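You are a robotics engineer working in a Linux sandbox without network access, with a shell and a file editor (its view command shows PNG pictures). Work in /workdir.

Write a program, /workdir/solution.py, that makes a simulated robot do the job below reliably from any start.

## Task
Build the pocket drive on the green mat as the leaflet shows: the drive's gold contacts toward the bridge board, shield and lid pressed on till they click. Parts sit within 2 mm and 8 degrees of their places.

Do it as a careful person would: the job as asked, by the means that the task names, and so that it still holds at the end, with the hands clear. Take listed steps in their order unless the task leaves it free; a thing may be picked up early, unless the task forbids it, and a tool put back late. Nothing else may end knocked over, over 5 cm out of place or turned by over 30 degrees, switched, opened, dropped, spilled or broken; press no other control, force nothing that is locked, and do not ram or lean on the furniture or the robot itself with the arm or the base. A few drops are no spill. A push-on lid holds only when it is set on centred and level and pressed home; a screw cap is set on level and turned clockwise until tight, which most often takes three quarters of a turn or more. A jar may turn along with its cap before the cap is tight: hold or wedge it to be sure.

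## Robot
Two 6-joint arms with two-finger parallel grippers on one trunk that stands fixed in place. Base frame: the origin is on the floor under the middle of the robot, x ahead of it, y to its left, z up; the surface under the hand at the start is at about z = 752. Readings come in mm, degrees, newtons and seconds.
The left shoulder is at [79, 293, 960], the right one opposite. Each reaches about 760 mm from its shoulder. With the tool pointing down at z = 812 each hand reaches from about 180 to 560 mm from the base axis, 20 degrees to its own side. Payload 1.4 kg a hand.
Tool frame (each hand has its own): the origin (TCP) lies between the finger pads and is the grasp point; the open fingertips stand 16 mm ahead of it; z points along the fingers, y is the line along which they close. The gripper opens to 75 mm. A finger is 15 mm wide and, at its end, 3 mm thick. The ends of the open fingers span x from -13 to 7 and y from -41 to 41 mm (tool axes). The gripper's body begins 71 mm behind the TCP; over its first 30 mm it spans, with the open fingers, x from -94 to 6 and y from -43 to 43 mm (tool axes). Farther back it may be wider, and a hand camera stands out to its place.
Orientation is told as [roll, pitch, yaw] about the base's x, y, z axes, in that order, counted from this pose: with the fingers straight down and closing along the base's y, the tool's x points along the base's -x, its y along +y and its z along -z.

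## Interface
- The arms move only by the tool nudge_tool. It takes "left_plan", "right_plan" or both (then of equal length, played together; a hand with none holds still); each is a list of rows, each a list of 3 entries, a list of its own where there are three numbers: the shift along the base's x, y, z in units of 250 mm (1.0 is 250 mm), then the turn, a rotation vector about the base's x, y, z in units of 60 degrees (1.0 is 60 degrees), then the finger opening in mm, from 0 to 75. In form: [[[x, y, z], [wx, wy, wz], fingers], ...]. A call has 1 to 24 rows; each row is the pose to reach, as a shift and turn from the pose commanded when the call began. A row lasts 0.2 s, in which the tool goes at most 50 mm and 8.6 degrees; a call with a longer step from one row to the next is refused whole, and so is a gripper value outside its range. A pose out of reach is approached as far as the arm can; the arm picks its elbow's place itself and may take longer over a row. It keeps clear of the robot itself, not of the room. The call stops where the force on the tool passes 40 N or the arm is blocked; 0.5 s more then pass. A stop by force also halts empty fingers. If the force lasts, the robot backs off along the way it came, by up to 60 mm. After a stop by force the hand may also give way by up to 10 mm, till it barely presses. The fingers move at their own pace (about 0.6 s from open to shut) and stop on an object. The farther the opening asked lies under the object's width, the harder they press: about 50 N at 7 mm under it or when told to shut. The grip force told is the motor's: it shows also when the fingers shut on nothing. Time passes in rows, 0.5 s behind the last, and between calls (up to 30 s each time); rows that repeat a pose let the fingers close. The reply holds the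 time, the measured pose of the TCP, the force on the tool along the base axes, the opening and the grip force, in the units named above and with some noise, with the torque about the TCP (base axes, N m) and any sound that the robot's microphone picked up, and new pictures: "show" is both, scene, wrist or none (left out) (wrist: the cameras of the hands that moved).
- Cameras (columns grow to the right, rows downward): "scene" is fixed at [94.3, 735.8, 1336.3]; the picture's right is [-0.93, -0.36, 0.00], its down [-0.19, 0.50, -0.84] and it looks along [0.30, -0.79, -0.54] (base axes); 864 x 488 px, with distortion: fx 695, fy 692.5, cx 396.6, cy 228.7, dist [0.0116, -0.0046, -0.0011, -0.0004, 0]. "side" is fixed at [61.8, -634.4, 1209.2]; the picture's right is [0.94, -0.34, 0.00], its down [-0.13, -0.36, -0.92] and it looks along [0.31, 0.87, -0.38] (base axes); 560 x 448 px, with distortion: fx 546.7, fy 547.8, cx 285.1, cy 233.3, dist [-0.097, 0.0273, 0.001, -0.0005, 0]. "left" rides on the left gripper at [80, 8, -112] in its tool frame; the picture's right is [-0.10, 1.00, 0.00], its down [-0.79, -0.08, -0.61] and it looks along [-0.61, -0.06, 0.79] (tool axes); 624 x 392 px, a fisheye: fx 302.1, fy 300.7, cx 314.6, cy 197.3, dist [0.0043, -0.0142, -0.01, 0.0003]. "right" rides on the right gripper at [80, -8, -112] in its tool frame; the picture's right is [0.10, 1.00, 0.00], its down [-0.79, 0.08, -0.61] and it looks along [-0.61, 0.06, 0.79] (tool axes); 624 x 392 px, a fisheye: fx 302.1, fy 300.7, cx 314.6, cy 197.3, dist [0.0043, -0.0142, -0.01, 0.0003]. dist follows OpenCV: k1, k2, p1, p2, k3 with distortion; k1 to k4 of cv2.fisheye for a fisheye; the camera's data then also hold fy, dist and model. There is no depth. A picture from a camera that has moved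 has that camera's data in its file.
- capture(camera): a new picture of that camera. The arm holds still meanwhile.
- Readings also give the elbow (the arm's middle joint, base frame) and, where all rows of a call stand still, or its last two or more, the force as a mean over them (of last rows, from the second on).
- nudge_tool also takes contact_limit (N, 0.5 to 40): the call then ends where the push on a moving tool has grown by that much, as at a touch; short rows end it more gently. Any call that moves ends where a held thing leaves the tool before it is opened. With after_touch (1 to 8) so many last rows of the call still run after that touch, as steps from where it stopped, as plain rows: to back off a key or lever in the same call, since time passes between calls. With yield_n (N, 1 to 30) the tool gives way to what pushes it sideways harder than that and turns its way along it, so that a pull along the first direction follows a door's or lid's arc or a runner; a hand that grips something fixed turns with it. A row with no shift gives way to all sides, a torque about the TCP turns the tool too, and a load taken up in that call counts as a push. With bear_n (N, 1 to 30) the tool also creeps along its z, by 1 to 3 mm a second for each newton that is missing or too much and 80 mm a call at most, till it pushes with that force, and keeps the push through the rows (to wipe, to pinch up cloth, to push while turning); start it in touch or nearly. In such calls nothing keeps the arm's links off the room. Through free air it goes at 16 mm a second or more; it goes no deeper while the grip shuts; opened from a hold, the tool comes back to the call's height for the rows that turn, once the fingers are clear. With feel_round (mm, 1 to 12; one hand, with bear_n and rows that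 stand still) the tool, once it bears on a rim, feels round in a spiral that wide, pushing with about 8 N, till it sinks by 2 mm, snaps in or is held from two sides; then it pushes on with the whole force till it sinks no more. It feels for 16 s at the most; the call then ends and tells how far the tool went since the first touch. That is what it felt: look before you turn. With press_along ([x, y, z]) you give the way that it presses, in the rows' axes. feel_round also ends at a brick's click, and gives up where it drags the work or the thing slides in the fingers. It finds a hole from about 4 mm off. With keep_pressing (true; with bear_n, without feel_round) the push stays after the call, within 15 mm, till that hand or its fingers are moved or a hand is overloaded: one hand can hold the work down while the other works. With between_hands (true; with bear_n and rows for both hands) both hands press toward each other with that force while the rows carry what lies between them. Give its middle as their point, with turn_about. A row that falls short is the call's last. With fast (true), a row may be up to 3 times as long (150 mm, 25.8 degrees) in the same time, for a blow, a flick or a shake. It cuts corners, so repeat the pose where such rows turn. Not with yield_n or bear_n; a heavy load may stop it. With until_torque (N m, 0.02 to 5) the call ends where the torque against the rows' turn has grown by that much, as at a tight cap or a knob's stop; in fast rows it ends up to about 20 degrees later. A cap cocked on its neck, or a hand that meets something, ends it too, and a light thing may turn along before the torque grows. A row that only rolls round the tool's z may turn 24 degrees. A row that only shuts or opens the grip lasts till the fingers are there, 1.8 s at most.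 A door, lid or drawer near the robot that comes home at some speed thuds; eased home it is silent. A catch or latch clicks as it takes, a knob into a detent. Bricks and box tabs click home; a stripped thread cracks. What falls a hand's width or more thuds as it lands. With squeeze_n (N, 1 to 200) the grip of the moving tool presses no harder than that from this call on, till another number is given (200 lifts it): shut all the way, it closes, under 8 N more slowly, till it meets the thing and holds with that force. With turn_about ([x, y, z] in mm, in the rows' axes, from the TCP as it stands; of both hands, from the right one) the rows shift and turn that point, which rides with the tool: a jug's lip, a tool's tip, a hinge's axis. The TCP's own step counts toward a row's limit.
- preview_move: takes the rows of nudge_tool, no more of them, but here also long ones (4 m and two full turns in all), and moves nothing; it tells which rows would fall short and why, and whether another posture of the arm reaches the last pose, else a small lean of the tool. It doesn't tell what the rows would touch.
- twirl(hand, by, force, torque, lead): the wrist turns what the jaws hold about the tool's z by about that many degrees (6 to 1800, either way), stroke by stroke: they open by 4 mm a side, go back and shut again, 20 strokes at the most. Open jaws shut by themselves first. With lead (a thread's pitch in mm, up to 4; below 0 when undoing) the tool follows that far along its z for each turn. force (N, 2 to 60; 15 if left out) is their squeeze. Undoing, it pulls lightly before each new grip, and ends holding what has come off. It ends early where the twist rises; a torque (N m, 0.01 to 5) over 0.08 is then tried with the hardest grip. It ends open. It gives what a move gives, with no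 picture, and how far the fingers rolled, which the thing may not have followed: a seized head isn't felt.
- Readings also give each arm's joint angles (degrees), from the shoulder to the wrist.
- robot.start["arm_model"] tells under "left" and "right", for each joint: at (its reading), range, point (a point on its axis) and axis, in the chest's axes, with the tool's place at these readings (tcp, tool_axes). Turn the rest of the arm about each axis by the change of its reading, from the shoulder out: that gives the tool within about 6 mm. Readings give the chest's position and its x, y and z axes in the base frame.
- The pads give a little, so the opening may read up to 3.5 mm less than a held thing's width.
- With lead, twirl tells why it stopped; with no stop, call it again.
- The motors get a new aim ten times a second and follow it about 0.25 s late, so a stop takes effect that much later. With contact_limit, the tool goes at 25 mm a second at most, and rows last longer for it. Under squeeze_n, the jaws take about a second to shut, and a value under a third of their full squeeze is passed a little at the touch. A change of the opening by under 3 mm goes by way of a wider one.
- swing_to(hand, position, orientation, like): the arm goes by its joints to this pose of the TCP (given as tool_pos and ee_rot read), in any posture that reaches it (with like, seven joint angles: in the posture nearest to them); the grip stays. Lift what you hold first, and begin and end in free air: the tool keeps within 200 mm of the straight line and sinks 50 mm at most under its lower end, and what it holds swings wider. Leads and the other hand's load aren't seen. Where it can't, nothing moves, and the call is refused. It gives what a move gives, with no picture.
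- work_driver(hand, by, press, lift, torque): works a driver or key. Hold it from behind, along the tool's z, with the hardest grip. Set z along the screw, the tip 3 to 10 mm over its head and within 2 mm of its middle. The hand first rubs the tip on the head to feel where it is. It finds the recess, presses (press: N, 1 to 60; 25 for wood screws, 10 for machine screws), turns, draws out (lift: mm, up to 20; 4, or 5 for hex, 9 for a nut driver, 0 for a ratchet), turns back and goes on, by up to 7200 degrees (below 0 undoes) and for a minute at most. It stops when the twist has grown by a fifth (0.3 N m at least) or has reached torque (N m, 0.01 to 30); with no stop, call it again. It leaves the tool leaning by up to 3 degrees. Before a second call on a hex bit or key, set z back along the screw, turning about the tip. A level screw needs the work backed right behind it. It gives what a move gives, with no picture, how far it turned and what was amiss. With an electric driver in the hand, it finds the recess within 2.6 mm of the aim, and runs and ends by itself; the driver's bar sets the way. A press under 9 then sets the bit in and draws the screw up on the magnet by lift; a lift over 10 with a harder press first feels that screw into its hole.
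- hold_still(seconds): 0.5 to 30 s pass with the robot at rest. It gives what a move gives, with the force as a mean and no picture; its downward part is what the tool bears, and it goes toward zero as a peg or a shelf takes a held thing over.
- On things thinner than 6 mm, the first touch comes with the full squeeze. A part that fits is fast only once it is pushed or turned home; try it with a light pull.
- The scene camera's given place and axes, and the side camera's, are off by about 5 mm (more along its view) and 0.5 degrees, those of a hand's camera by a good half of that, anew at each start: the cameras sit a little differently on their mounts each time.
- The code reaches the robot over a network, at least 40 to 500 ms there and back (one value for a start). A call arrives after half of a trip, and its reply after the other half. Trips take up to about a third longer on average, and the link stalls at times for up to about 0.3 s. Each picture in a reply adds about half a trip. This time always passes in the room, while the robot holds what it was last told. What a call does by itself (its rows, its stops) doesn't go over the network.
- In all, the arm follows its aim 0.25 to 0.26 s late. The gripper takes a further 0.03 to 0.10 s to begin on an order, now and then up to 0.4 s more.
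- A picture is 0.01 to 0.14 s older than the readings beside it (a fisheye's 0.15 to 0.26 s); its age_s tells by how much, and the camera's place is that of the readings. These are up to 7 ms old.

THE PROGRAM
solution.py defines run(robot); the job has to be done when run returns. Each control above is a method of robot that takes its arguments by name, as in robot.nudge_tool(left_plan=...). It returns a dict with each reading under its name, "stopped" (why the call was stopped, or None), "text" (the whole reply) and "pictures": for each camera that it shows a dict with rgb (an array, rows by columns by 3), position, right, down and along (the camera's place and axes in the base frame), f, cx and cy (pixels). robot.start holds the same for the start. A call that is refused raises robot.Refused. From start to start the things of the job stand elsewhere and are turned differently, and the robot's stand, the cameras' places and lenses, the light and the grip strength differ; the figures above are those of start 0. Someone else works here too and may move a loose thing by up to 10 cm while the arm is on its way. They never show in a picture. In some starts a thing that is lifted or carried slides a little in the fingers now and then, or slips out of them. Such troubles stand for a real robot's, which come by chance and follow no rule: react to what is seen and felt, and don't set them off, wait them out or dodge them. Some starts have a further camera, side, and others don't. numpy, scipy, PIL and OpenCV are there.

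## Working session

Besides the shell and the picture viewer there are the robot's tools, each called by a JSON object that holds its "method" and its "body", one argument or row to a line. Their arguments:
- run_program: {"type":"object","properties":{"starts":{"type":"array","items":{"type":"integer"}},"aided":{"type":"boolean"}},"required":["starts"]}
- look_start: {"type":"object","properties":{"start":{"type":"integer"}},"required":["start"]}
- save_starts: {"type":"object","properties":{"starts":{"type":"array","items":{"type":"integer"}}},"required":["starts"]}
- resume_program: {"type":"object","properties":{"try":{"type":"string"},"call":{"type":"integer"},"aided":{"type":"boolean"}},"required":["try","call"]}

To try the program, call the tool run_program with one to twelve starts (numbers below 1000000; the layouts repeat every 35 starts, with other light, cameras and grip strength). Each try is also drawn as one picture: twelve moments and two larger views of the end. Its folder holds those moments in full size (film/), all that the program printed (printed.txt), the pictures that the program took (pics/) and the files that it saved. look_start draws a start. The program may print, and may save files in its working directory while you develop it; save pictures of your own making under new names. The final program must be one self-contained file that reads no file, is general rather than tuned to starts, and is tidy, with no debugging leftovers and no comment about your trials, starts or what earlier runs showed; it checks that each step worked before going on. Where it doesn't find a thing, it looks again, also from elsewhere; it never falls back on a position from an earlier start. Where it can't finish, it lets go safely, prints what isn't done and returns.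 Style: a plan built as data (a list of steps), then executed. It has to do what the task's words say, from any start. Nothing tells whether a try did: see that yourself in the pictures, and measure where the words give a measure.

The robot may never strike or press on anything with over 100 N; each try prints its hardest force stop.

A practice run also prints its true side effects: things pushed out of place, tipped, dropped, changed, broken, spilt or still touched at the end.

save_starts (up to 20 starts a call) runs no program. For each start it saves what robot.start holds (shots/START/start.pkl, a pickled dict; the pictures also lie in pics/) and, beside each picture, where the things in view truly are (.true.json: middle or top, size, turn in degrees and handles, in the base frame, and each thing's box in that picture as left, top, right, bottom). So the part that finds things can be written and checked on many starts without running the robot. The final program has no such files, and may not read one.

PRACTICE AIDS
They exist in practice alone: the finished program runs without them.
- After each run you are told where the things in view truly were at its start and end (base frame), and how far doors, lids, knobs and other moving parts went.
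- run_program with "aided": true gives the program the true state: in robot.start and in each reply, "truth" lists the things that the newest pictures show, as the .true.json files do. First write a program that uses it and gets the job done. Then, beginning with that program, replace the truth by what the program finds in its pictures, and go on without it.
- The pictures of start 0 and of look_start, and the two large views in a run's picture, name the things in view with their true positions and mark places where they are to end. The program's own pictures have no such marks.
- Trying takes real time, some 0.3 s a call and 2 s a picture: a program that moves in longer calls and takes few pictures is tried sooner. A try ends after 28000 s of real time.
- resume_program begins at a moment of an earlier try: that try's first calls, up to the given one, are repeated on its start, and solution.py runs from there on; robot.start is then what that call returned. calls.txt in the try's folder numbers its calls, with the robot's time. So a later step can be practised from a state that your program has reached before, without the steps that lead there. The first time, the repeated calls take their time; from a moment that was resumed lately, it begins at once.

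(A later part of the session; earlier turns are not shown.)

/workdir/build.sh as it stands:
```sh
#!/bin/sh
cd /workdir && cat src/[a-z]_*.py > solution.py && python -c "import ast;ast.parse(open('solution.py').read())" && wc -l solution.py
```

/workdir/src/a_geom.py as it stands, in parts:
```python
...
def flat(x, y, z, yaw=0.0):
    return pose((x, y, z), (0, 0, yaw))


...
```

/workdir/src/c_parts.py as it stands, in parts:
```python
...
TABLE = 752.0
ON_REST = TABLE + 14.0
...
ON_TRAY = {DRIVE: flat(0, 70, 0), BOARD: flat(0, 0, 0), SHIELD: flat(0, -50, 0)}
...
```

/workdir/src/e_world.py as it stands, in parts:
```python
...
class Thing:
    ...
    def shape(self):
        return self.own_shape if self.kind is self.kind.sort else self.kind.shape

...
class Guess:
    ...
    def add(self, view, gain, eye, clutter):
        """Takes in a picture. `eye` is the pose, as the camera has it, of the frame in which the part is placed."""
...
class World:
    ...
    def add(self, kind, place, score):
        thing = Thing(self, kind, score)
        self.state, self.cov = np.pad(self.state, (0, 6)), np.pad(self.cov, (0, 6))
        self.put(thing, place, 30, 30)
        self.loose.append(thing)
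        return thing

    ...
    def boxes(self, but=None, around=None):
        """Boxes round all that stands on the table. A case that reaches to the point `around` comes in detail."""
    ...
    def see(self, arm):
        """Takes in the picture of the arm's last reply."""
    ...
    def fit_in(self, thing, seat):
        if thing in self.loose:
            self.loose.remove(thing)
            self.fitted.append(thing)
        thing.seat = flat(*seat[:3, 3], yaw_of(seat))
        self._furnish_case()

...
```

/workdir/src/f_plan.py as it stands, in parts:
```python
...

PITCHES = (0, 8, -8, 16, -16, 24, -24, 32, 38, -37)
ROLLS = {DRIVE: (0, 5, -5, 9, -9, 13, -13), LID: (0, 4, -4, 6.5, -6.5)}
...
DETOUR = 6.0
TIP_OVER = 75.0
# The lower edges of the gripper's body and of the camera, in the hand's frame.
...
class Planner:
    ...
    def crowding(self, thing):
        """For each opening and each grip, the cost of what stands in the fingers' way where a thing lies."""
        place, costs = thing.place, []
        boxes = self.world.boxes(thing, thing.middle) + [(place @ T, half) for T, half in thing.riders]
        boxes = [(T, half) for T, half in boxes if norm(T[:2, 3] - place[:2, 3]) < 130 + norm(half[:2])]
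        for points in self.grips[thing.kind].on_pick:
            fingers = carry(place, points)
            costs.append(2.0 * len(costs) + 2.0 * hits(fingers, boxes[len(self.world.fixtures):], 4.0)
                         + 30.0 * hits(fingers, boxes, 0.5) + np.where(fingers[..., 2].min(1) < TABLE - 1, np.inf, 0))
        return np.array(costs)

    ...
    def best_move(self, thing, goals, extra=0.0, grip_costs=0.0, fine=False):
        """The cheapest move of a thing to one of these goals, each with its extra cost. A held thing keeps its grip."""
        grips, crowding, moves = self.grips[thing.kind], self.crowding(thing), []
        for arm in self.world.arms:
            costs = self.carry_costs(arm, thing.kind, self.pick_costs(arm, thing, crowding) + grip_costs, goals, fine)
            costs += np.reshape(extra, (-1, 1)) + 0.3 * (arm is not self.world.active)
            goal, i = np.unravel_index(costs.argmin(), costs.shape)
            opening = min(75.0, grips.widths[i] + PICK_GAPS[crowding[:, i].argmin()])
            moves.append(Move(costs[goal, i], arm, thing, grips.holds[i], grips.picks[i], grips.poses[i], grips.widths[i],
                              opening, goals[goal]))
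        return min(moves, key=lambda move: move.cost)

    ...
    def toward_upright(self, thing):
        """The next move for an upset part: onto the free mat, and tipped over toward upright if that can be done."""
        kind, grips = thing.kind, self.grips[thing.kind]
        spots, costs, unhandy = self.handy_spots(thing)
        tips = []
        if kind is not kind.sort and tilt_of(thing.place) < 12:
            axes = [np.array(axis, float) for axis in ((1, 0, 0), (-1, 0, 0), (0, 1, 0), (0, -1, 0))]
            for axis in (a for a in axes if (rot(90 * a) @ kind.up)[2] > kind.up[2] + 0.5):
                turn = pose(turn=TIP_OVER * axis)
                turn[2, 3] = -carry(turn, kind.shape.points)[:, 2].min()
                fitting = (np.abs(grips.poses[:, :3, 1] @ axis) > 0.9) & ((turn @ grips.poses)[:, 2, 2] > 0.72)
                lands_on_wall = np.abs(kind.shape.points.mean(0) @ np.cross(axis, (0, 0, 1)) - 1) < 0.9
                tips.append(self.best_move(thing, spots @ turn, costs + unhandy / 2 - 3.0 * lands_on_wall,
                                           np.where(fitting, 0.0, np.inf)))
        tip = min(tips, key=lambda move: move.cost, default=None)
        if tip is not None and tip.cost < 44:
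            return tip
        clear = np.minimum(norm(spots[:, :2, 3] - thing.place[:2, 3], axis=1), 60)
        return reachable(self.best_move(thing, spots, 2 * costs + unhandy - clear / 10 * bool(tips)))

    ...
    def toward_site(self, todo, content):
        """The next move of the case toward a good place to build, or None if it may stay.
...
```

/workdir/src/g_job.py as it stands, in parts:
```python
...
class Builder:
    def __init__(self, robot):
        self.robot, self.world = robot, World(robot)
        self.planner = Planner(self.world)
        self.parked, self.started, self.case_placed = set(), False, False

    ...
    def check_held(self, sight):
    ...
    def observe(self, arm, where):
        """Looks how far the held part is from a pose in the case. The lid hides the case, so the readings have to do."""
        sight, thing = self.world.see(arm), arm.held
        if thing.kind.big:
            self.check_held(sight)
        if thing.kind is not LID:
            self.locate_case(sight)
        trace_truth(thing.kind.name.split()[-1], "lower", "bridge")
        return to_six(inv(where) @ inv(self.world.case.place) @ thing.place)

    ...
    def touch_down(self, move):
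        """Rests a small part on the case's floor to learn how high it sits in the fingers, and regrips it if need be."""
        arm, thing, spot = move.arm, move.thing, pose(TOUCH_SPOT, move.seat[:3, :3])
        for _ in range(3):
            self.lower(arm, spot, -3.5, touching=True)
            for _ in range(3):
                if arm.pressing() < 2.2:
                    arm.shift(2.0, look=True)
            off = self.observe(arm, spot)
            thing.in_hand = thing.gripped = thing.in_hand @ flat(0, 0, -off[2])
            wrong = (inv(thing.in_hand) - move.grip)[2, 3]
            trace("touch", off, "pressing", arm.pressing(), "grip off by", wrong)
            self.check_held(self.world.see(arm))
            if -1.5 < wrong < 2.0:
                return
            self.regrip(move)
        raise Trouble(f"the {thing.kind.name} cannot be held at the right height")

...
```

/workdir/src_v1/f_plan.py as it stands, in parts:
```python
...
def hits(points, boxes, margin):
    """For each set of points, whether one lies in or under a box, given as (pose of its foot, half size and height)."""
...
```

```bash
        raise Trouble(f"the {upset[0].kind.name} cannot be stood upright")

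    def place_case(self):
        for _ in range(8):
            todo = [(kind, [seat]) for kind in SEATS if kind is not SHIELD for seat in self.free_seats(kind)]
            todo += [(SHIELD, SEATS[SHIELD])] * (not self.world.inside(SHIELD))
            move = self.planner.toward_site(todo, content=self.case_placed)
            if move is None:
                self.case_placed = True
                return
            if self.pick(move):
                self.set_down(move)
                self.case_placed = move.final
                for sight in self.look_round(move.goal[:3, 3], 1, 190.0):
                    self.locate_case(sight)
        raise Trouble("the case could not be brought within reach")

    def fit(self, kind, count=1):
        for _ in range(10):
            if len(self.world.inside(kind)) >= count:
                return
            if any(t.upset for t in self.world.loose) or self.world.missing(kind):
                raise Trouble("a part is not where it was")
            move = self.planner.toward_seat(self.world.known(kind), self.free_seats(kind))
            if self.pick(move):
                (self.set_down if move.seat is None else self.insert)(move)
        raise Trouble(f"the {kind.name} could not be brought to the case")

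    def check(self, *kinds):
        """Looks from several sides whether these parts sit in their seats, as far as nothing covers them."""
        world = self.world
        things = [t for t in world.fitted if t.kind in kinds and not t.checked and not world.inside(LID)
                  and not (t.kind is BUMPER and world.inside(DRIVE))]
        if not things:
            return
        seats = [min(SEATS[t.kind], key=lambda seat: apart(seat, t.seat)[0]) for t in things]
        guesses = {t: Guess(t.kind, t.shape, seat, 1.5, 0.15) for t, seat in zip(things, seats)}
        for count, sight in enumerate(self.look_round(world.case.middle, 4), 1):
            self.locate_case(sight)
            for thing, guess in guesses.items():
                guess.add(world.without_neighbours(sight, thing), sight.gain, inv(sight.camera) @ world.case.place, 0.22)
                off = guess.offset
                sizes = np.abs(off[:2]).max(), abs(off[2]), norm(off[3:5]), abs(off[5])
                thing.checked = sum(m < 1 for m in guess.misfits) >= 2 and np.less(sizes, TOLERANCES[thing.kind]).all()
                trace("checked", thing.kind.name, off, thing.checked)
            if all(thing.checked for thing in things):
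                break
        trace_truth("bumper", "bridge", "drive", "shield")
        for thing, guess in guesses.items():
            if thing.checked:
                world.fit_in(thing, guess.start @ from_six(guess.offset * (1, 1, 0, 0, 0, 1)))
            else:
                world.lose(thing)
        if not all(thing.checked for thing in things):
            raise Trouble(f"a {next(t for t in things if not t.checked).kind.name} sits askew")

    def press(self, kind):
        """Presses on a fitted part with the shut fingers till it clicks."""
        world = self.world
        thing = world.inside(kind)[0]
        arm, yaw = thing.move.arm, yaw_of(thing.move.grip)
        for along in PRESS_SPOTS[kind]:
            if thing.clicked:
                break
            top = thing.place @ flat(along, 0, kind.half[2], yaw)
            sight = self.visit(arm, moved(top, (0, 0, 12.0)), 75.0)
            world.measure(sight, world.case, 0.12)
            top = thing.place @ flat(along, 0, kind.half[2], yaw)
            arm.snapped = False
            arm.set_fingers(1.0)
            arm.drop_to(moved(top, (0, 0, -4.0)), 14.0, look=False)
            while not arm.snapped and arm.force[2] < PRESS_LIMIT and arm.pressing() < 20.0 and arm.hand[2, 3] > top[2, 3] - 6:
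                arm.shift(2.5)
            arm.rise(max(0.0, arm.pressing()) + 16.0, look=True)
            thing.clicked = arm.snapped
            trace_truth(kind.name.split()[-1], "lower", "bridge")
        if not thing.clicked:
            world.lose(thing)
            raise Trouble(f"the {kind.name} did not click")
        if kind is SHIELD and not world.inside(BOARD)[0].riders:
            world.fasten(thing, world.inside(BOARD)[0])
            world.inside(BOARD)[0].checked = False

    def clear_hands(self):
        for arm in self.world.arms:
            self.park(arm)

    # -------- when something went wrong

    def recover(self):
        """Frees the hands and lifts them clear. What they still hold is set down on the mat."""
        world = self.world
        for thing in world.fitted:
            thing.checked = False
        for arm in (arm for arm in world.arms if arm not in self.parked):
            if arm.held is not None and (arm.opening > 0 or arm.width < 1.0):
                world.lose(arm.held)
            if arm.held is None and arm.opening < 70:
                arm.ease_open(min(75.0, max(arm.opening, arm.width + PICK_GAPS[1])))
            elif arm.held is not None:
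                arm.held.upset, arm.held_width = True, arm.width
            arm.play(arm.way_up(arm.aim[2, 3] + max(0.0, TABLE + 40 - arm.hand[2, 3]))[1] or [arm.aim])
            if arm.held is not None:
                self.set_down(self.planner.rest_for(arm))

    def give_up(self):
        """Lets go of all, low over the mat if that can still be done, and takes the hands away."""
        for attempt in range(3):
            try:
                if attempt == 2:
                    for arm in self.world.arms:
                        arm.ease_open(75.0)
                        arm.held = None
                else:
                    self.recover()
                return self.clear_hands()
            except (Trouble, self.robot.Refused):
                continue


# ---------------------------------------------------------------- the plan

MOST_TROUBLES = 16

PLAN = [("find the parts", Builder.survey),
        ("stand up parts that fell or sit askew", Builder.gather),
        ("bring the case within reach", Builder.place_case),
        ("bridge board onto its pins", Builder.fit, BOARD),
        ("check the bridge board", Builder.check, BOARD),
        ("shield over the chip", Builder.fit, SHIELD),
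        ("press the shield till it clicks", Builder.press, SHIELD),
        *[(f"bumper {count} into its pocket", Builder.fit, BUMPER, count) for count in (1, 2, 3, 4)],
        ("check the bumpers", Builder.check, BOARD, BUMPER),
        ("drive between the bumpers, contacts toward the board", Builder.fit, DRIVE),
        ("check the drive", Builder.check, DRIVE),
        ("lid on", Builder.fit, LID),
        ("press the lid till it clicks", Builder.press, LID),
        ("hands clear", Builder.clear_hands)]


def run(robot):
    """Works through the plan. After a trouble it starts at the top again; each step skips what is done already."""
    builder, number = Builder(robot), 0
    for attempt in range(MOST_TROUBLES):
        try:
            if attempt:
                builder.recover()
            for number, (name, action, *arguments) in enumerate(PLAN):
                trace("=====", name)
                action(builder, *arguments)
            print("The pocket drive is built.")
            return
        except (Trouble, robot.Refused) as trouble:
            trace("TROUBLE", trouble)
            print(f"{PLAN[number][0]}: {trouble}"[:120])
    builder.give_up()
    print("Not done: " + "; ".join(name for name, *_ in PLAN[number:-1]))
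E
./build.sh && cd dev && cat t25.py | head -50
```

```text
2316 solution.py
from t16 import *
class Fake: pass
def fake_world(s):
    T=truths(s); rb=Fake(); rb.start=st=pickle.load(open(f'/workdir/shots/{s}/start.pkl','rb'))
    w=World(rb)
    for c in ('scene','side'):
        v=View(st['pictures'][c]); g=mat_gain(v.rgb)
        if g is not None: w.map_mat(v,v.told,g,1.0)
    for a in w.arms:
        v=View(st['pictures'][a.name]); g=mat_gain(v.rgb)
        if g is not None: w.map_mat(v.masked(Shape(finger_blocks(75,True)).cover(v,a.tips,6)),v.told,g,1.0)
    lo,hi=w.mat_bounds(); hi[1]=min(hi[1],lo[1]+500)
    w.green[:]=((w.plot.xy>lo)&(w.plot.xy<hi)).all(-1); w.bounds=None
    for t in T:
        if t['name'] in NAMES:
            k,z=NAMES[t['name']]; th=w.add(k,*t['centre'][:2],t['yaw'],2); th.measured=True
            if k is BOARD: w.fixtures=[(th.place@TRAY[0],TRAY[1])]
    return w
def desc(m):
    g=to_six(m.grip); return '%s%s(p%d,r%d,w%d,%.0f)'%(m.thing.kind.name[:2],m.arm.name[0].upper(),round(np.degrees(np.arcsin(m.grip[2,0]))),round(np.degrees(np.arcsin(m.pick[2,1]))),m.width,m.cost)+('' if m.seat is not None else '>%d,%d,%d'%(*m.goal[:2,3],yaw_of(m.goal)))
if __name__=='__main__':
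  for s in map(int,sys.argv[1:]):
    w=fake_world(s); P=Planner(w); t0=time.time(); out=[]
    todo=[(k,SEATS[k]) for k in (BOARD,SHIELD)]+[(BUMPER,[p]) for p in POCKETS]+[(k,SEATS[k]) for k in (DRIVE,LID)]
    try:
        for i in range(4):
            m=P.toward_site(todo)
            if m is None: break
            out.append(desc(m)); w.put(w.case,m.goal,1,1); w.active=m.arm
        t1=time.time()-t0
        left=list(POCKETS)
        for k,seats in todo:
            for i in range(4):
                m=P.toward_seat([t for t in w.loose if t.kind is k],left if k is BUMPER else seats); out.append(desc(m)); w.active=m.arm
                if m.seat is not None:
                    w.loose.remove(m.thing); left=[p for p in left if p is not m.seat]; break
                w.put(m.thing,m.goal,1,1)
            else: out.append('LOOP')
    except Trouble as e: out.append('TROUBLE '+str(e))
    print(s,' '.join(out),'%.0f/%.0fs'%(t1,time.time()-t0),flush=True)
```

```bash
cd /workdir && python - <<'E'
s=open('src/f_plan.py').read()
s=s.replace("32, 38, -37)","32, 38, -40)").replace("TIP_OVER = 75.0","TIP_OVER = 80.0")
s=s.replace("hits(fingers, boxes[len(self.world.fixtures):], 4.0)","hits(fingers, boxes, 4.0)")
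s=s.replace('''                lands_on_wall = np.abs(kind.shape.points.mean(0) @ np.cross(axis, (0, 0, 1)) - 1) < 0.9
                tips.append(self.best_move(thing, spots @ turn, costs + unhandy / 2 - 3.0 * lands_on_wall,
                                           np.where(fitting, 0.0, np.inf)))
''','''                tips.append(self.best_move(thing, spots @ turn, costs + unhandy / 2, np.where(fitting, 0.0, np.inf)))
''')
s=s.replace(" A held thing keeps its grip.","")
open('src/f_plan.py','w').write(s)
s=open('src/g_job.py').read()
s=s.replace('''        sight, thing = self.world.see(arm), arm.held
        if thing.kind.big:''','''        sight, thing = self.world.see(arm), arm.held
        self.last_sight = sight
        if thing.kind.big:''')
s=s.replace('''            self.check_held(self.world.see(arm))
            if -1.5''','''            self.check_held(self.last_sight)
            if -1.5''')
s=s.replace("self.parked, self.started, self.case_placed = set(), False, False","self.parked, self.started, self.case_placed, self.last_sight = set(), False, False, None")
open('src/g_job.py','w').write(s)
s=open('dev/t25.py').read()
s=s.replace("th=w.add(k,*t['centre'][:2],t['yaw'],2)","th=w.add(k,flat(*t['centre'][:2],ON_REST if k in ON_TRAY else TABLE,t['yaw']),2)").replace("P.toward_site(todo)","P.toward_site(todo,False)")
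s=s.replace("w.loose.remove(m.thing); left","w.fit_in(m.thing,m.seat); left")
open('dev/t25.py','w').write(s)
E
./build.sh; grep -h gripped runs/01[5-9]*/trace.txt | awk '{print $NF}' | sort -n | tr '\n' ' '; cd dev; (python t25.py 0 4 5 9 &  python t25.py 8 17 19 21; wait) 2>&1 | cut -c1-400
```

```text
2315 solution.py
0.00 0.00 0.10 11.30 11.40 11.40 11.50 11.50 11.60 11.70 11.70 11.80 11.80 11.90 11.90 12.00 12.00 12.00 12.00 12.00 12.00 12.00 12.00 12.00 12.00 12.10 12.10 12.10 12.10 12.20 12.20 12.20 12.20 12.20 12.40 12.40 12.50 13.30 13.40 13.50 13.60 13.60 13.60 13.70 13.80 13.80 53.20 53.20 53.30 53.50 63.20 63.20 63.20 63.30 63.40 63.40 63.60 0 brL(p0,r0,w12,1) chL(p0,r0,w14,3) buL(p0,r0,w2,2) buL(p0,r0,w2,2) buL(p0,r0,w2,2) buR(p0,r0,w2,9)>304,-14,119 buR(p0,r0,w2,2) drL(p0,r0,w53,1) liR(p0,r0,w63,1) 3/9s
8 brL(p8,r0,w12,2) chL(p0,r0,w14,2) buL(p0,r0,w2,2) buR(p0,r0,w2,3) buR(p0,r0,w2,9)>428,-86,59 buL(p0,r0,w2,2) buR(p8,r0,w2,10)>446,-68,150 buL(p0,r0,w2,3) drL(p-8,r-9,w53,34)>410,-50,29 drL(p0,r0,w53,1) liL(p38,r4,w63,42)>410,-68,29 liL(p0,r0,w63,0) 3/12s
4 caL(p32,r0,w64,28)>422,34,150 brL(p0,r0,w12,1) chL(p0,r0,w14,2) buL(p0,r0,w2,2) buR(p0,r0,w2,2) buR(p0,r0,w2,2) buR(p0,r0,w2,6) drL(p0,r0,w53,1) liR(p0,r0,w63,1) 7/12s
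17 caR(p24,r0,w1,40)>400,2,180 brL(p8,r0,w12,2) chL(p0,r0,w14,2) buL(p0,r0,w2,2) buR(p0,r0,w2,2) buL(p0,r0,w2,3) buL(p0,r0,w2,2) drL(p-16,r-5,w53,28)>400,128,89 drL(p0,r0,w53,0) liR(p0,r0,w63,1) 7/13s
5 caR(p-16,r0,w64,16)>346,-52,29 brL(p-8,r0,w12,2) chL(p0,r0,w14,2) buL(p0,r0,w2,2) buL(p0,r0,w2,2) buR(p0,r0,w2,2) buR(p-8,r0,w2,4) drL(p0,r0,w53,1) liR(p0,r0,w63,1) 7/11s
19 brL(p-8,r0,w12,3) chL(p0,r0,w14,2) buL(p0,r0,w2,2) buR(p0,r0,w2,2) buR(p0,r0,w2,3) buL(p38,r0,w13,29)>468,34,-150 buR(p0,r0,w2,2) drL(p0,r0,w53,10)>468,16,-150 drL(p0,r0,w53,0) liR(p16,r0,w63,14)>522,-74,119 liR(p0,r0,w63,0) 4/11s
9 caL(p24,r0,w64,28)>460,42,59 brL(p-8,r0,w12,1) chL(p0,r0,w14,2) buL(p0,r0,w2,2) buL(p0,r0,w2,2) buL(p8,r0,w2,3) buL(p32,r0,w13,24)>460,-66,-150 buR(p0,r0,w2,2) drL(p0,r0,w53,1) liR(p16,r0,w63,11)>406,-102,-120 liL(p0,r0,w63,1) 7/13s
21 caL(p24,r0,w1,40)>396,48,-30 brL(p8,r0,w12,2) chL(p0,r0,w14,2) buL(p0,r0,w2,2) buL(p0,r0,w2,2) buL(p0,r0,w2,2) buR(p0,r0,w2,3) drL(p0,r13,w53,43)>558,138,89 drL(p0,r0,w53,1) liR(p8,r0,w63,1) 7/12s
```

```bash
cd /workdir && ls && wc -l src/*.py && cat build.sh
```

```text
build.sh
dev
pics
runs
shots
solution.py
src
src_v1
start0
view
    70 src/a_geom.py
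    55 src/a_trace.py
   315 src/b_vision.py
   249 src/c_parts.py
   268 src/d_arm.py
   519 src/e_world.py
   264 src/f_plan.py
   575 src/g_job.py
  2315 total
#!/bin/sh
cd /workdir && cat src/[a-z]_*.py > solution.py && python -c "import ast;ast.parse(open('solution.py').read())" && wc -l solution.py
```

```bash
cd /workdir && cat src/a_geom.py src/a_trace.py src/b_vision.py
```

```text
"""Builds the pocket drive: bridge board, shield, four bumpers, drive and lid go onto the lower case half."""
import copy
import dataclasses
import functools
import itertools
import math
import re
from dataclasses import dataclass

import cv2
import numpy as np
from scipy.linalg import block_diag
from scipy.spatial.transform import Rotation

cv2.setNumThreads(1)

# ---------------------------------------------------------------- poses (4 x 4, mm and degrees)

inv = np.linalg.inv
norm = np.linalg.norm


def rot(vector):
    return Rotation.from_rotvec(np.radians(vector)).as_matrix()


def pose(shift=(0, 0, 0), turn=(0, 0, 0)):
    T = np.eye(4)
    T[:3, :3] = turn if np.ndim(turn) == 2 else rot(turn)
    T[:3, 3] = shift
    return T


def flat(x, y, z, yaw=0.0):
    return pose((x, y, z), (0, 0, yaw))


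def from_six(six):
    return pose(six[:3], six[3:])


def to_six(T):
    return np.r_[T[:3, 3], Rotation.from_matrix(T[:3, :3]).as_rotvec(degrees=True)]


def carry(T, points):
    return np.asarray(points, float) @ T[:3, :3].T + T[:3, 3]


def moved(T, shift):
    return pose(T[:3, 3] + shift, T[:3, :3])


def yaw_of(T):
    return math.degrees(math.atan2(T[1, 0] - T[0, 1], T[0, 0] + T[1, 1]))


def tilt_of(T):
    return math.degrees(math.acos(min(1.0, max(-1.0, T[2, 2]))))


def wrap(angle, period=360.0):
    return (angle + period / 2) % period - period / 2


def spread(*sigmas):
    """Information matrix of independent errors with these standard deviations."""
    return np.diag(1.0 / np.square(np.array(sigmas, float)))




TRACE = {"clock": 0.0, "calls": 0, "fits": 0, "truth": []}


def trace(*items):
    def short(item):
        if isinstance(item, np.ndarray):
            return np.array2string(item, precision=2, suppress_small=True, max_line_width=200)
        if isinstance(item, (list, tuple)):
            return "(" + " ".join(map(short, item)) + ")"
        return f"{item:.2f}" if isinstance(item, (float, np.floating)) else str(item)
    with open("trace.txt", "a") as f:
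        f.write(f"{TRACE['calls']} " + " ".join(map(short, items)) + "\n")


def trace_call(arm, aim, reply):
    TRACE["calls"] += 1
    if reply.get("truth"):
        TRACE["truth"] = reply["truth"]
    odd = [line for line in reply["text"].split("\n") if not line.startswith(("left", "right", "clock", "chest", "force stops")) or "reach" in line]
    trace("  .", arm.name[0], reply["clock"], np.r_[arm.hand[:3, 3], yaw_of(arm.hand)].round(1),
          "miss", (arm.read[:3, 3] - aim[:3, 3]).round(1), "F", arm.force, "w", arm.width, reply[arm.name + "_grip_force"],
          "q", np.delete(reply[arm.name + "_joint angles"], 2).round().astype(int), "PIC" * bool(reply["pictures"]), reply["stopped"] or "", *odd)
    import pickle
    with open("calls.pkl", "ab") as f:
        pickle.dump(dict(call=TRACE["calls"], arm=arm.name, aim=aim, read=arm.read, hand=arm.hand, errors=arm.errors,
                         reply={k: v for k, v in reply.items() if k not in ("pictures", "text")}), f)


def trace_truth(*words):
    case = next((t for t in TRACE["truth"] if t["name"] == "lower case half"), None)
    out = []
    for t in TRACE["truth"]:
        if any(w in t["name"] for w in words) and abs(t["centre"][1]) < 330 and t["name"].split()[0] not in ("parts", "donor", "board", "burnt"):
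            text = f"{t['centre'][0]:.0f},{t['centre'][1]:.0f} y{t['yaw']:.0f}"
            if case and t is not case and math.dist(t["centre"][:2], case["centre"][:2]) < 62:
                xy = carry(inv(flat(*case["centre"], case["yaw"])), t["centre"])
                text = f"in {xy[0]:.1f},{xy[1]:.1f} y{wrap(t['yaw'] - case['yaw']):.0f}"
            out.append(f"{t['name'].split()[-1]} {text} t{t['tilt']} z{t['foot_top_z'][0] - 752:.0f}")
    if out:
        trace("    truth", " | ".join(out))


def trace_fit(sight, shape, fit, guess, tag):
    import pickle
    TRACE["fits"] += 1
    if fit is not None and not tag.startswith(("measure", "hunt")):
        trace(tag, to_six(inv(guess) @ fit.T), fit.misfit, fit.seen)
    with open("fits.pkl", "ab") as f:
        pickle.dump(dict(call=TRACE["calls"], tag=tag, arm=sight.arm.name, blocks=[tuple(vars(b).values()) for b in shape.blocks], guess=guess,
                         T=None if fit is None else fit.T, misfit=fit and fit.misfit, tips=sight.arm.tips, width=sight.arm.width,
                         gain=sight.gain, camera=sight.camera, in_hand=sight.arm.held and sight.arm.held.in_hand,
                         held=sight.arm.held and sight.arm.held.kind.name), f)

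# ---------------------------------------------------------------- pictures and model fitting

SIDE_SHADE = 0.42


class View:
    """One picture with its lens and the camera pose that came with it."""

    def __init__(self, picture):
        self.rgb = np.ascontiguousarray(picture["rgb"][..., :3])
        self.height, self.width = self.rgb.shape[:2]
        self.focal = np.array([picture["f"], picture.get("fy", picture["f"])], float)
        self.centre = np.array([picture["cx"], picture["cy"]], float)
        self.dist = np.array(picture.get("dist", np.zeros(5)), float)
        self.fisheye = picture.get("model") == "fisheye"
        axes = np.column_stack([picture[k] for k in ("right", "down", "along")])
        self.hidden, self.smaller = None, {}
        self.told = pose(picture["position"], Rotation.from_matrix(axes).as_matrix())

    def shrunk(self, factor):
        if factor == 1:
            return self
        if factor not in self.smaller:
            small = self.smaller[factor] = copy.copy(self)
            small.width, small.height = self.width // factor, self.height // factor
            small.rgb = cv2.resize(self.rgb[:small.height * factor, :small.width * factor],
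                                   (small.width, small.height), interpolation=cv2.INTER_AREA)
            small.focal, small.centre = self.focal / factor, (self.centre + 0.5) / factor - 0.5
            if self.hidden is not None:
                small.hidden = cv2.resize(self.hidden.astype(np.float32), (small.width, small.height),
                                          interpolation=cv2.INTER_AREA) > 0.2
        return self.smaller[factor]

    def masked(self, hidden):
        """The same picture with these pixels left out of all fits."""
        other = copy.copy(self)
        other.hidden = hidden if self.hidden is None else hidden | self.hidden
        other.smaller = {}
        return other

    def _bend(self, angle):
        k, a2 = self.dist, angle * angle
        return 1 + a2 * (k[0] + a2 * (k[1] + a2 * (k[2] + a2 * k[3])))

    def _warp(self, xy):
        k1, k2, p1, p2, k3 = self.dist
        x, y = xy[..., 0], xy[..., 1]
        r2 = x * x + y * y
        gain = 1 + r2 * (k1 + r2 * (k2 + r2 * k3))
        return np.stack([x * gain + 2 * p1 * x * y + p2 * (r2 + 2 * x * x),
                         y * gain + 2 * p2 * x * y + p1 * (r2 + 2 * y * y)], -1)

    def project(self, points):
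        """Pixels of points given in the camera's frame."""
        xy, z = points[..., :2], points[..., 2]
        if self.fisheye:
            r = np.hypot(xy[..., 0], xy[..., 1]) + 1e-6
            angle = np.minimum(np.arctan2(r, z), 1.4)
            xy = xy * (angle * self._bend(angle) / r)[..., None]
        else:
            xy = self._warp(np.clip(xy / np.maximum(z, 1.0)[..., None], -1.2, 1.2))
        return xy * self.focal + self.centre

    def rays(self, pixels):
        bent = (np.asarray(pixels, float) - self.centre) / self.focal
        if self.fisheye:
            r = np.hypot(bent[..., 0], bent[..., 1]) + 1e-9
            angle = r
            for _ in range(4):
                angle = r / self._bend(angle)
            return np.concatenate([bent * (np.sin(angle) / r)[..., None], np.cos(angle)[..., None]], -1)
        xy = bent
        for _ in range(5):
            xy = xy + bent - self._warp(xy)
        return np.concatenate([xy, np.ones_like(xy[..., :1])], -1)

    def inside(self, pixels, border=2):
        u, v = pixels[..., 0], pixels[..., 1]
        ok = (u >= border) & (v >= border) & (u < self.width - border) & (v < self.height - border)
        if self.fisheye:
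            ok &= np.hypot(u - self.centre[0], v - self.centre[1]) < 0.48 * self.width
        return ok

    def on_plane(self, camera, pixels, height):
        """Where the rays of these pixels meet a level plane."""
        rays = self.rays(pixels) @ camera[:3, :3].T
        return camera[:3, 3] + rays * ((height - camera[2, 3]) / np.minimum(rays[..., 2:], -1e-3))


def rect(x0, x1, y0, y1, radius=0.0):
    x0, x1, y0, y1 = min(x0, x1), max(x0, x1), min(y0, y1), max(y0, y1)
    corners = [(x1 - radius, y1 - radius), (x0 + radius, y1 - radius),
               (x0 + radius, y0 + radius), (x1 - radius, y0 + radius)]
    steps = (0, 30, 60, 90) if radius else (0,)
    return np.array([(x + radius * math.cos(math.radians(90 * i + a)), y + radius * math.sin(math.radians(90 * i + a)))
                     for i, (x, y) in enumerate(corners) for a in steps])


def disc(x, y, radius):
    angles = np.radians(np.arange(15, 360, 30))
    return np.column_stack([x + radius * np.cos(angles), y + radius * np.sin(angles)])


@dataclass
class Block:
    """An upright prism; `top` tapers it, `hole` makes it a ring. The name's first word is its material."""
    name: str
    outline: np.ndarray
    z0: float
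    z1: float
    top: np.ndarray = None
    hole: np.ndarray = None

    def at(self, T):
        """The same block after a level move."""
        outline, top, hole = (None if ring is None else ring @ T[:2, :2].T + T[:2, 3]
                              for ring in (self.outline, self.top, self.hole))
        return Block(self.name, outline, self.z0 + T[2, 3], self.z1 + T[2, 3], top, hole)


class Shape:
    """Blocks cut into level slices, so that drawing from the bottom up hides what has to be hidden."""

    def __init__(self, blocks):
        self.blocks = blocks
        self.names = ["ground"]
        faces = []
        levels = sorted({round(z, 3) for b in blocks for z in (b.z0, b.z1)})
        for block in blocks:
            top = block.outline if block.top is None else block.top
            rings = [(block.outline, top)] + ([] if block.hole is None else [(block.hole[::-1],) * 2])
            cuts = [z for z in levels if block.z0 - 1e-3 <= z <= block.z1 + 1e-3]
            for low, high in zip(cuts, cuts[1:]):
                for foot, head in rings:
                    under, over = (self._ring(foot + (head - foot) * (z - block.z0) / (block.z1 - block.z0), z)
                                   for z in (low, high))
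                    for i in range(len(foot)):
                        quad = np.array([under[i - 1], under[i], over[i], over[i - 1]])
                        normal = np.cross(quad[1] - quad[0], quad[3] - quad[0])
                        side = round(math.atan2(normal[1], normal[0]) / (math.pi / 2)) % 4
                        faces.append(([quad], normal / norm(normal), high, f"{block.name.split()[0]} side {side}"))
            faces.append(([self._ring(head, block.z1) for _, head in rings], np.array([0, 0, 1.0]),
                          block.z1 + 0.002, f"{block.name} top"))
        self.names += sorted({f[3] for f in faces})
        self.label = np.array([self.names.index(f[3]) for f in faces] + [0])
        stuffs = sorted({name.split()[0] for name in self.names})
        self.shading = np.array([[(SIDE_SHADE if "side" in name else 1.0) * (name.split()[0] == stuff)
                                  for stuff in stuffs] for name in self.names], np.float32)
        self.normal = np.array([f[1] for f in faces])
        self.middle = np.array([f[0][0].mean(0) for f in faces])
        self.rank = np.array([f[2] for f in faces])
        self.span = np.array([(f[0][0][:, 2].min(), f[0][0][:, 2].max()) for f in faces])
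        points, self.loops, count = [], [], 0
        for face in faces:
            self.loops.append([])
            for loop in face[0]:
                points.append(self._dense(loop))
                self.loops[-1].append(slice(count, count + len(points[-1])))
                count += len(points[-1])
        self.points = np.vstack(points)

    @staticmethod
    def _ring(outline, z):
        return np.column_stack([outline, np.full(len(outline), z)])

    @staticmethod
    def _dense(loop):
        return np.vstack([np.linspace(a, b, int(norm(b - a) / 9) + 1, endpoint=False)
                          for a, b in zip(loop, np.roll(loop, -1, 0))])

    def draw(self, view, T, box, zoom):
        """Numbers of the faces in drawing order for each sample of the box, and that order."""
        eye = inv(T)[:3, 3] - self.middle
        front = np.flatnonzero((eye * self.normal).sum(1) > 0)
        order = front[np.lexsort((-norm(eye[front], axis=1), self.rank[front]))]
        pixels = (view.project(carry(T, self.points)) - box[:2] + 0.5) * zoom - 0.5
        fixed = np.round(pixels * 16).astype(np.int32)
        canvas = np.zeros((box[3] * zoom, box[2] * zoom), np.uint16)
        for number, face in enumerate(order, 1):
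            cv2.fillPoly(canvas, [fixed[s] for s in self.loops[face]], number, cv2.LINE_8, 4)
        return canvas, np.r_[-1, order]

    def cover(self, view, T, grow=0):
        canvas, _ = self.draw(view, T, np.array([0, 0, view.width, view.height]), 1)
        return cv2.dilate((canvas > 0).astype(np.uint8), np.ones((2 * grow + 1,) * 2, np.uint8)) > 0


@dataclass
class Fit:
    T: np.ndarray
    info: np.ndarray
    misfit: float = 1.0
    seen: float = 0.0
    colours: dict = None
    explained: float = 0.0


def compare(view, shape, T, blur, merge, tile, sharp):
    """Draws the shape with the face colours that suit the picture best, and gives the misfit and its slope."""
    pixels = view.project(carry(T, shape.points))
    share = view.inside(pixels).mean()
    pad = 3 + 2 * blur
    low = np.maximum(pixels.min(0) - pad, 0).astype(int)
    size = (np.minimum(pixels.max(0) + pad, (view.width, view.height)) - low).astype(int) + 1
    if share < 0.15 or size.min() < 6:
        return None
    tiles = np.maximum(np.round(size / tile), 1).astype(int)
    edge = -(-size // tiles)
    w, h = edge * tiles
    box = np.r_[low, w, h]
    zoom = 4 if w * h > 6000 or merge else 6
    canvas, order = shape.draw(view, T, box, zoom)
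    used, compact = np.unique(shape.label[order], return_inverse=True)
    cells = (np.arange(h * zoom)[:, None] // zoom * w + np.arange(w * zoom) // zoom) * len(used)
    cover = np.bincount((cells + compact[canvas]).ravel(), minlength=w * h * len(used))
    cover = cover.reshape(h, w, -1).astype(np.float32) / zoom ** 2
    if len(used) < 2:
        return None
    shading = shape.shading[used]
    shading = shading[:, shading.any(0)]
    if merge:
        cover, shading = cover @ shading, np.eye(shading.shape[1], dtype=np.float32)
    cover = cv2.GaussianBlur(cover, (0, 0), math.hypot(blur, sharp))

    u, v = np.meshgrid(np.arange(w) + low[0], np.arange(h) + low[1])
    valid = view.inside(np.dstack([u, v]))
    u, v = np.minimum(u, view.width - 1), np.minimum(v, view.height - 1)
    if view.hidden is not None:
        valid &= ~view.hidden[v, u]
    mass = cv2.GaussianBlur(valid.astype(np.float32), (0, 0), blur)
    image = cv2.GaussianBlur(view.rgb[v, u] * valid[..., None].astype(np.float32), (0, 0), blur)
    image /= np.maximum(mass, 1e-3)[..., None]
    du, dv = (cv2.Sobel(cover, -1, i, 1 - i, ksize=1, scale=0.5) for i in (1, 0))
    near = np.einsum("ijk,ijk->ij", du, du) + np.einsum("ijk,ijk->ij", dv, dv) > (0.012 / (blur + 1)) ** 2
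    weight = near * valid * np.clip(2 * mass - 1, 0, 1)
    if weight.sum() < 40:
        return None

    # Each pixel moves with the point of the uppermost face around it.
    uppermost = cv2.dilate(canvas[zoom // 2::zoom, zoom // 2::zoom], np.ones((5, 5), np.uint8))
    face = order[uppermost][near]
    eye = inv(T)
    rays = view.rays(np.column_stack([u[near], v[near]])) @ eye[:3, :3].T
    slant = np.minimum((rays * shape.normal[face]).sum(1), -1e-4)
    z = eye[2, 3] + rays[:, 2] * ((shape.middle[face] - eye[:3, 3]) * shape.normal[face]).sum(1) / slant
    z = np.where(face < 0, shape.span.mean(), np.clip(z, *shape.span[face].T))
    points = eye[:3, 3] + rays * ((z - eye[2, 3]) / np.minimum(rays[:, 2], -1e-3))[:, None]
    seen_at = carry(T, points)
    origin = view.project(seen_at)
    shifts = np.stack([view.project(seen_at + 0.01 * T[:3, k]) - origin for k in range(3)], 1) * 100
    flow = np.zeros((h, w, 2, 6), np.float32)
    flow[near] = np.concatenate([shifts.transpose(0, 2, 1),
                                 np.radians(np.cross(points[:, None], shifts.transpose(0, 2, 1)))], -1)

    def split(a):
        a = a.reshape(tiles[1], edge[1], tiles[0], edge[0], -1).transpose(0, 2, 1, 3, 4)
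        return a.reshape(tiles.prod(), edge.prod(), -1)

    busy = split(weight).sum((1, 2)) > 3
    A, du, dv, image, flow, base = (split(a)[busy].astype(np.float32) for a in (cover, du, dv, image, flow, weight))
    weight = base
    ridge, slack = (np.eye(n, dtype=np.float32) for n in shading.shape)
    for _ in range(2):
        Aw = (A * weight).transpose(0, 2, 1)
        gram, pull = Aw @ A, Aw @ image
        mean = (image * weight).sum((0, 1)) / weight.sum()
        shaded = shading @ np.linalg.solve(shading.T @ gram.sum(0) @ shading + 0.1 * slack,
                                           shading.T @ pull.sum(0) + 0.1 * mean)
        overall = np.linalg.solve(gram.sum(0) + ridge, pull.sum(0) + shaded)
        colours = np.linalg.solve(gram + 3 * ridge, pull + 3 * overall)
        rest = image - A @ colours
        scatter = (rest * weight).reshape(-1, 3).T @ rest.reshape(-1, 3) / weight.sum()
        white = np.linalg.cholesky(inv(scatter + np.eye(3) * (1 + 0.03 * np.trace(scatter)))).astype(np.float32)
        weight = base / (1 + np.square(rest @ white).sum(-1, keepdims=True) / 8)
    colours, odd = colours @ white, rest @ white
    slope = -((du @ colours)[..., None] * flow[:, :, None, :6] + (dv @ colours)[..., None] * flow[:, :, None, 6:])
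    slope = slope.reshape(len(A), -1, 18)
    slope -= A @ np.linalg.solve(gram + 3 * ridge, Aw @ slope)
    slope = slope.reshape(-1, 6)
    scaled = slope * np.repeat(weight.ravel(), 3)[:, None] / (12 * (blur ** 2 + sharp ** 2))
    plain = image - (image * base).sum(1, keepdims=True) / base.sum(1, keepdims=True)
    fit = Fit(T, (scaled.T @ slope).astype(float),
              misfit=float(np.sqrt((rest ** 2 * base).sum() / (plain ** 2 * base).sum())),
              seen=float(share * base.sum() / near.sum()),
              colours={} if merge else {shape.names[k]: (c, float(n)) for k, c, n in zip(used, overall, (A * base).sum((0, 1)))},
              explained=float(((plain ** 2 - rest ** 2) * base).sum()))
    return fit, (scaled.T @ odd.ravel()).astype(float)


def refine(view, shape, guess, prior, reach=2, tile=24, start=None, fine=True, steps=8):
    """Pose of the shape in the camera's frame.

    `prior` tells how firmly the guess holds, in the shape's axes; `reach` is how many pixels it may be off.
    """
    T, fit = guess if start is None else start, None
    stages = [(k, 1.0, True) for k in (8, 4, 2, 1) if 2 * k <= reach] + [(1, 0.6, False)] * fine
    for factor, blur, merge in stages:
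        small = view.shrunk(factor)
        for _ in range(steps):
            result = compare(small, shape, T, blur, merge, 2 * tile if merge else tile, 0.4 + 0.5 / factor)
            if result is None:
                if factor == 1:
                    return None
                break
            fit, pull = result
            step = np.linalg.solve(fit.info + prior, pull - prior @ to_six(inv(guess) @ T))
            change = np.abs(small.project(carry(T @ from_six(step), shape.points[::7]))
                            - small.project(carry(T, shape.points[::7]))).max()
            T = T @ from_six(step * min(1.0, 2.5 / max(change, 1e-6)))
            if change < (0.3 if merge else 0.1):
                break
    fit.T = T
    return fit
```

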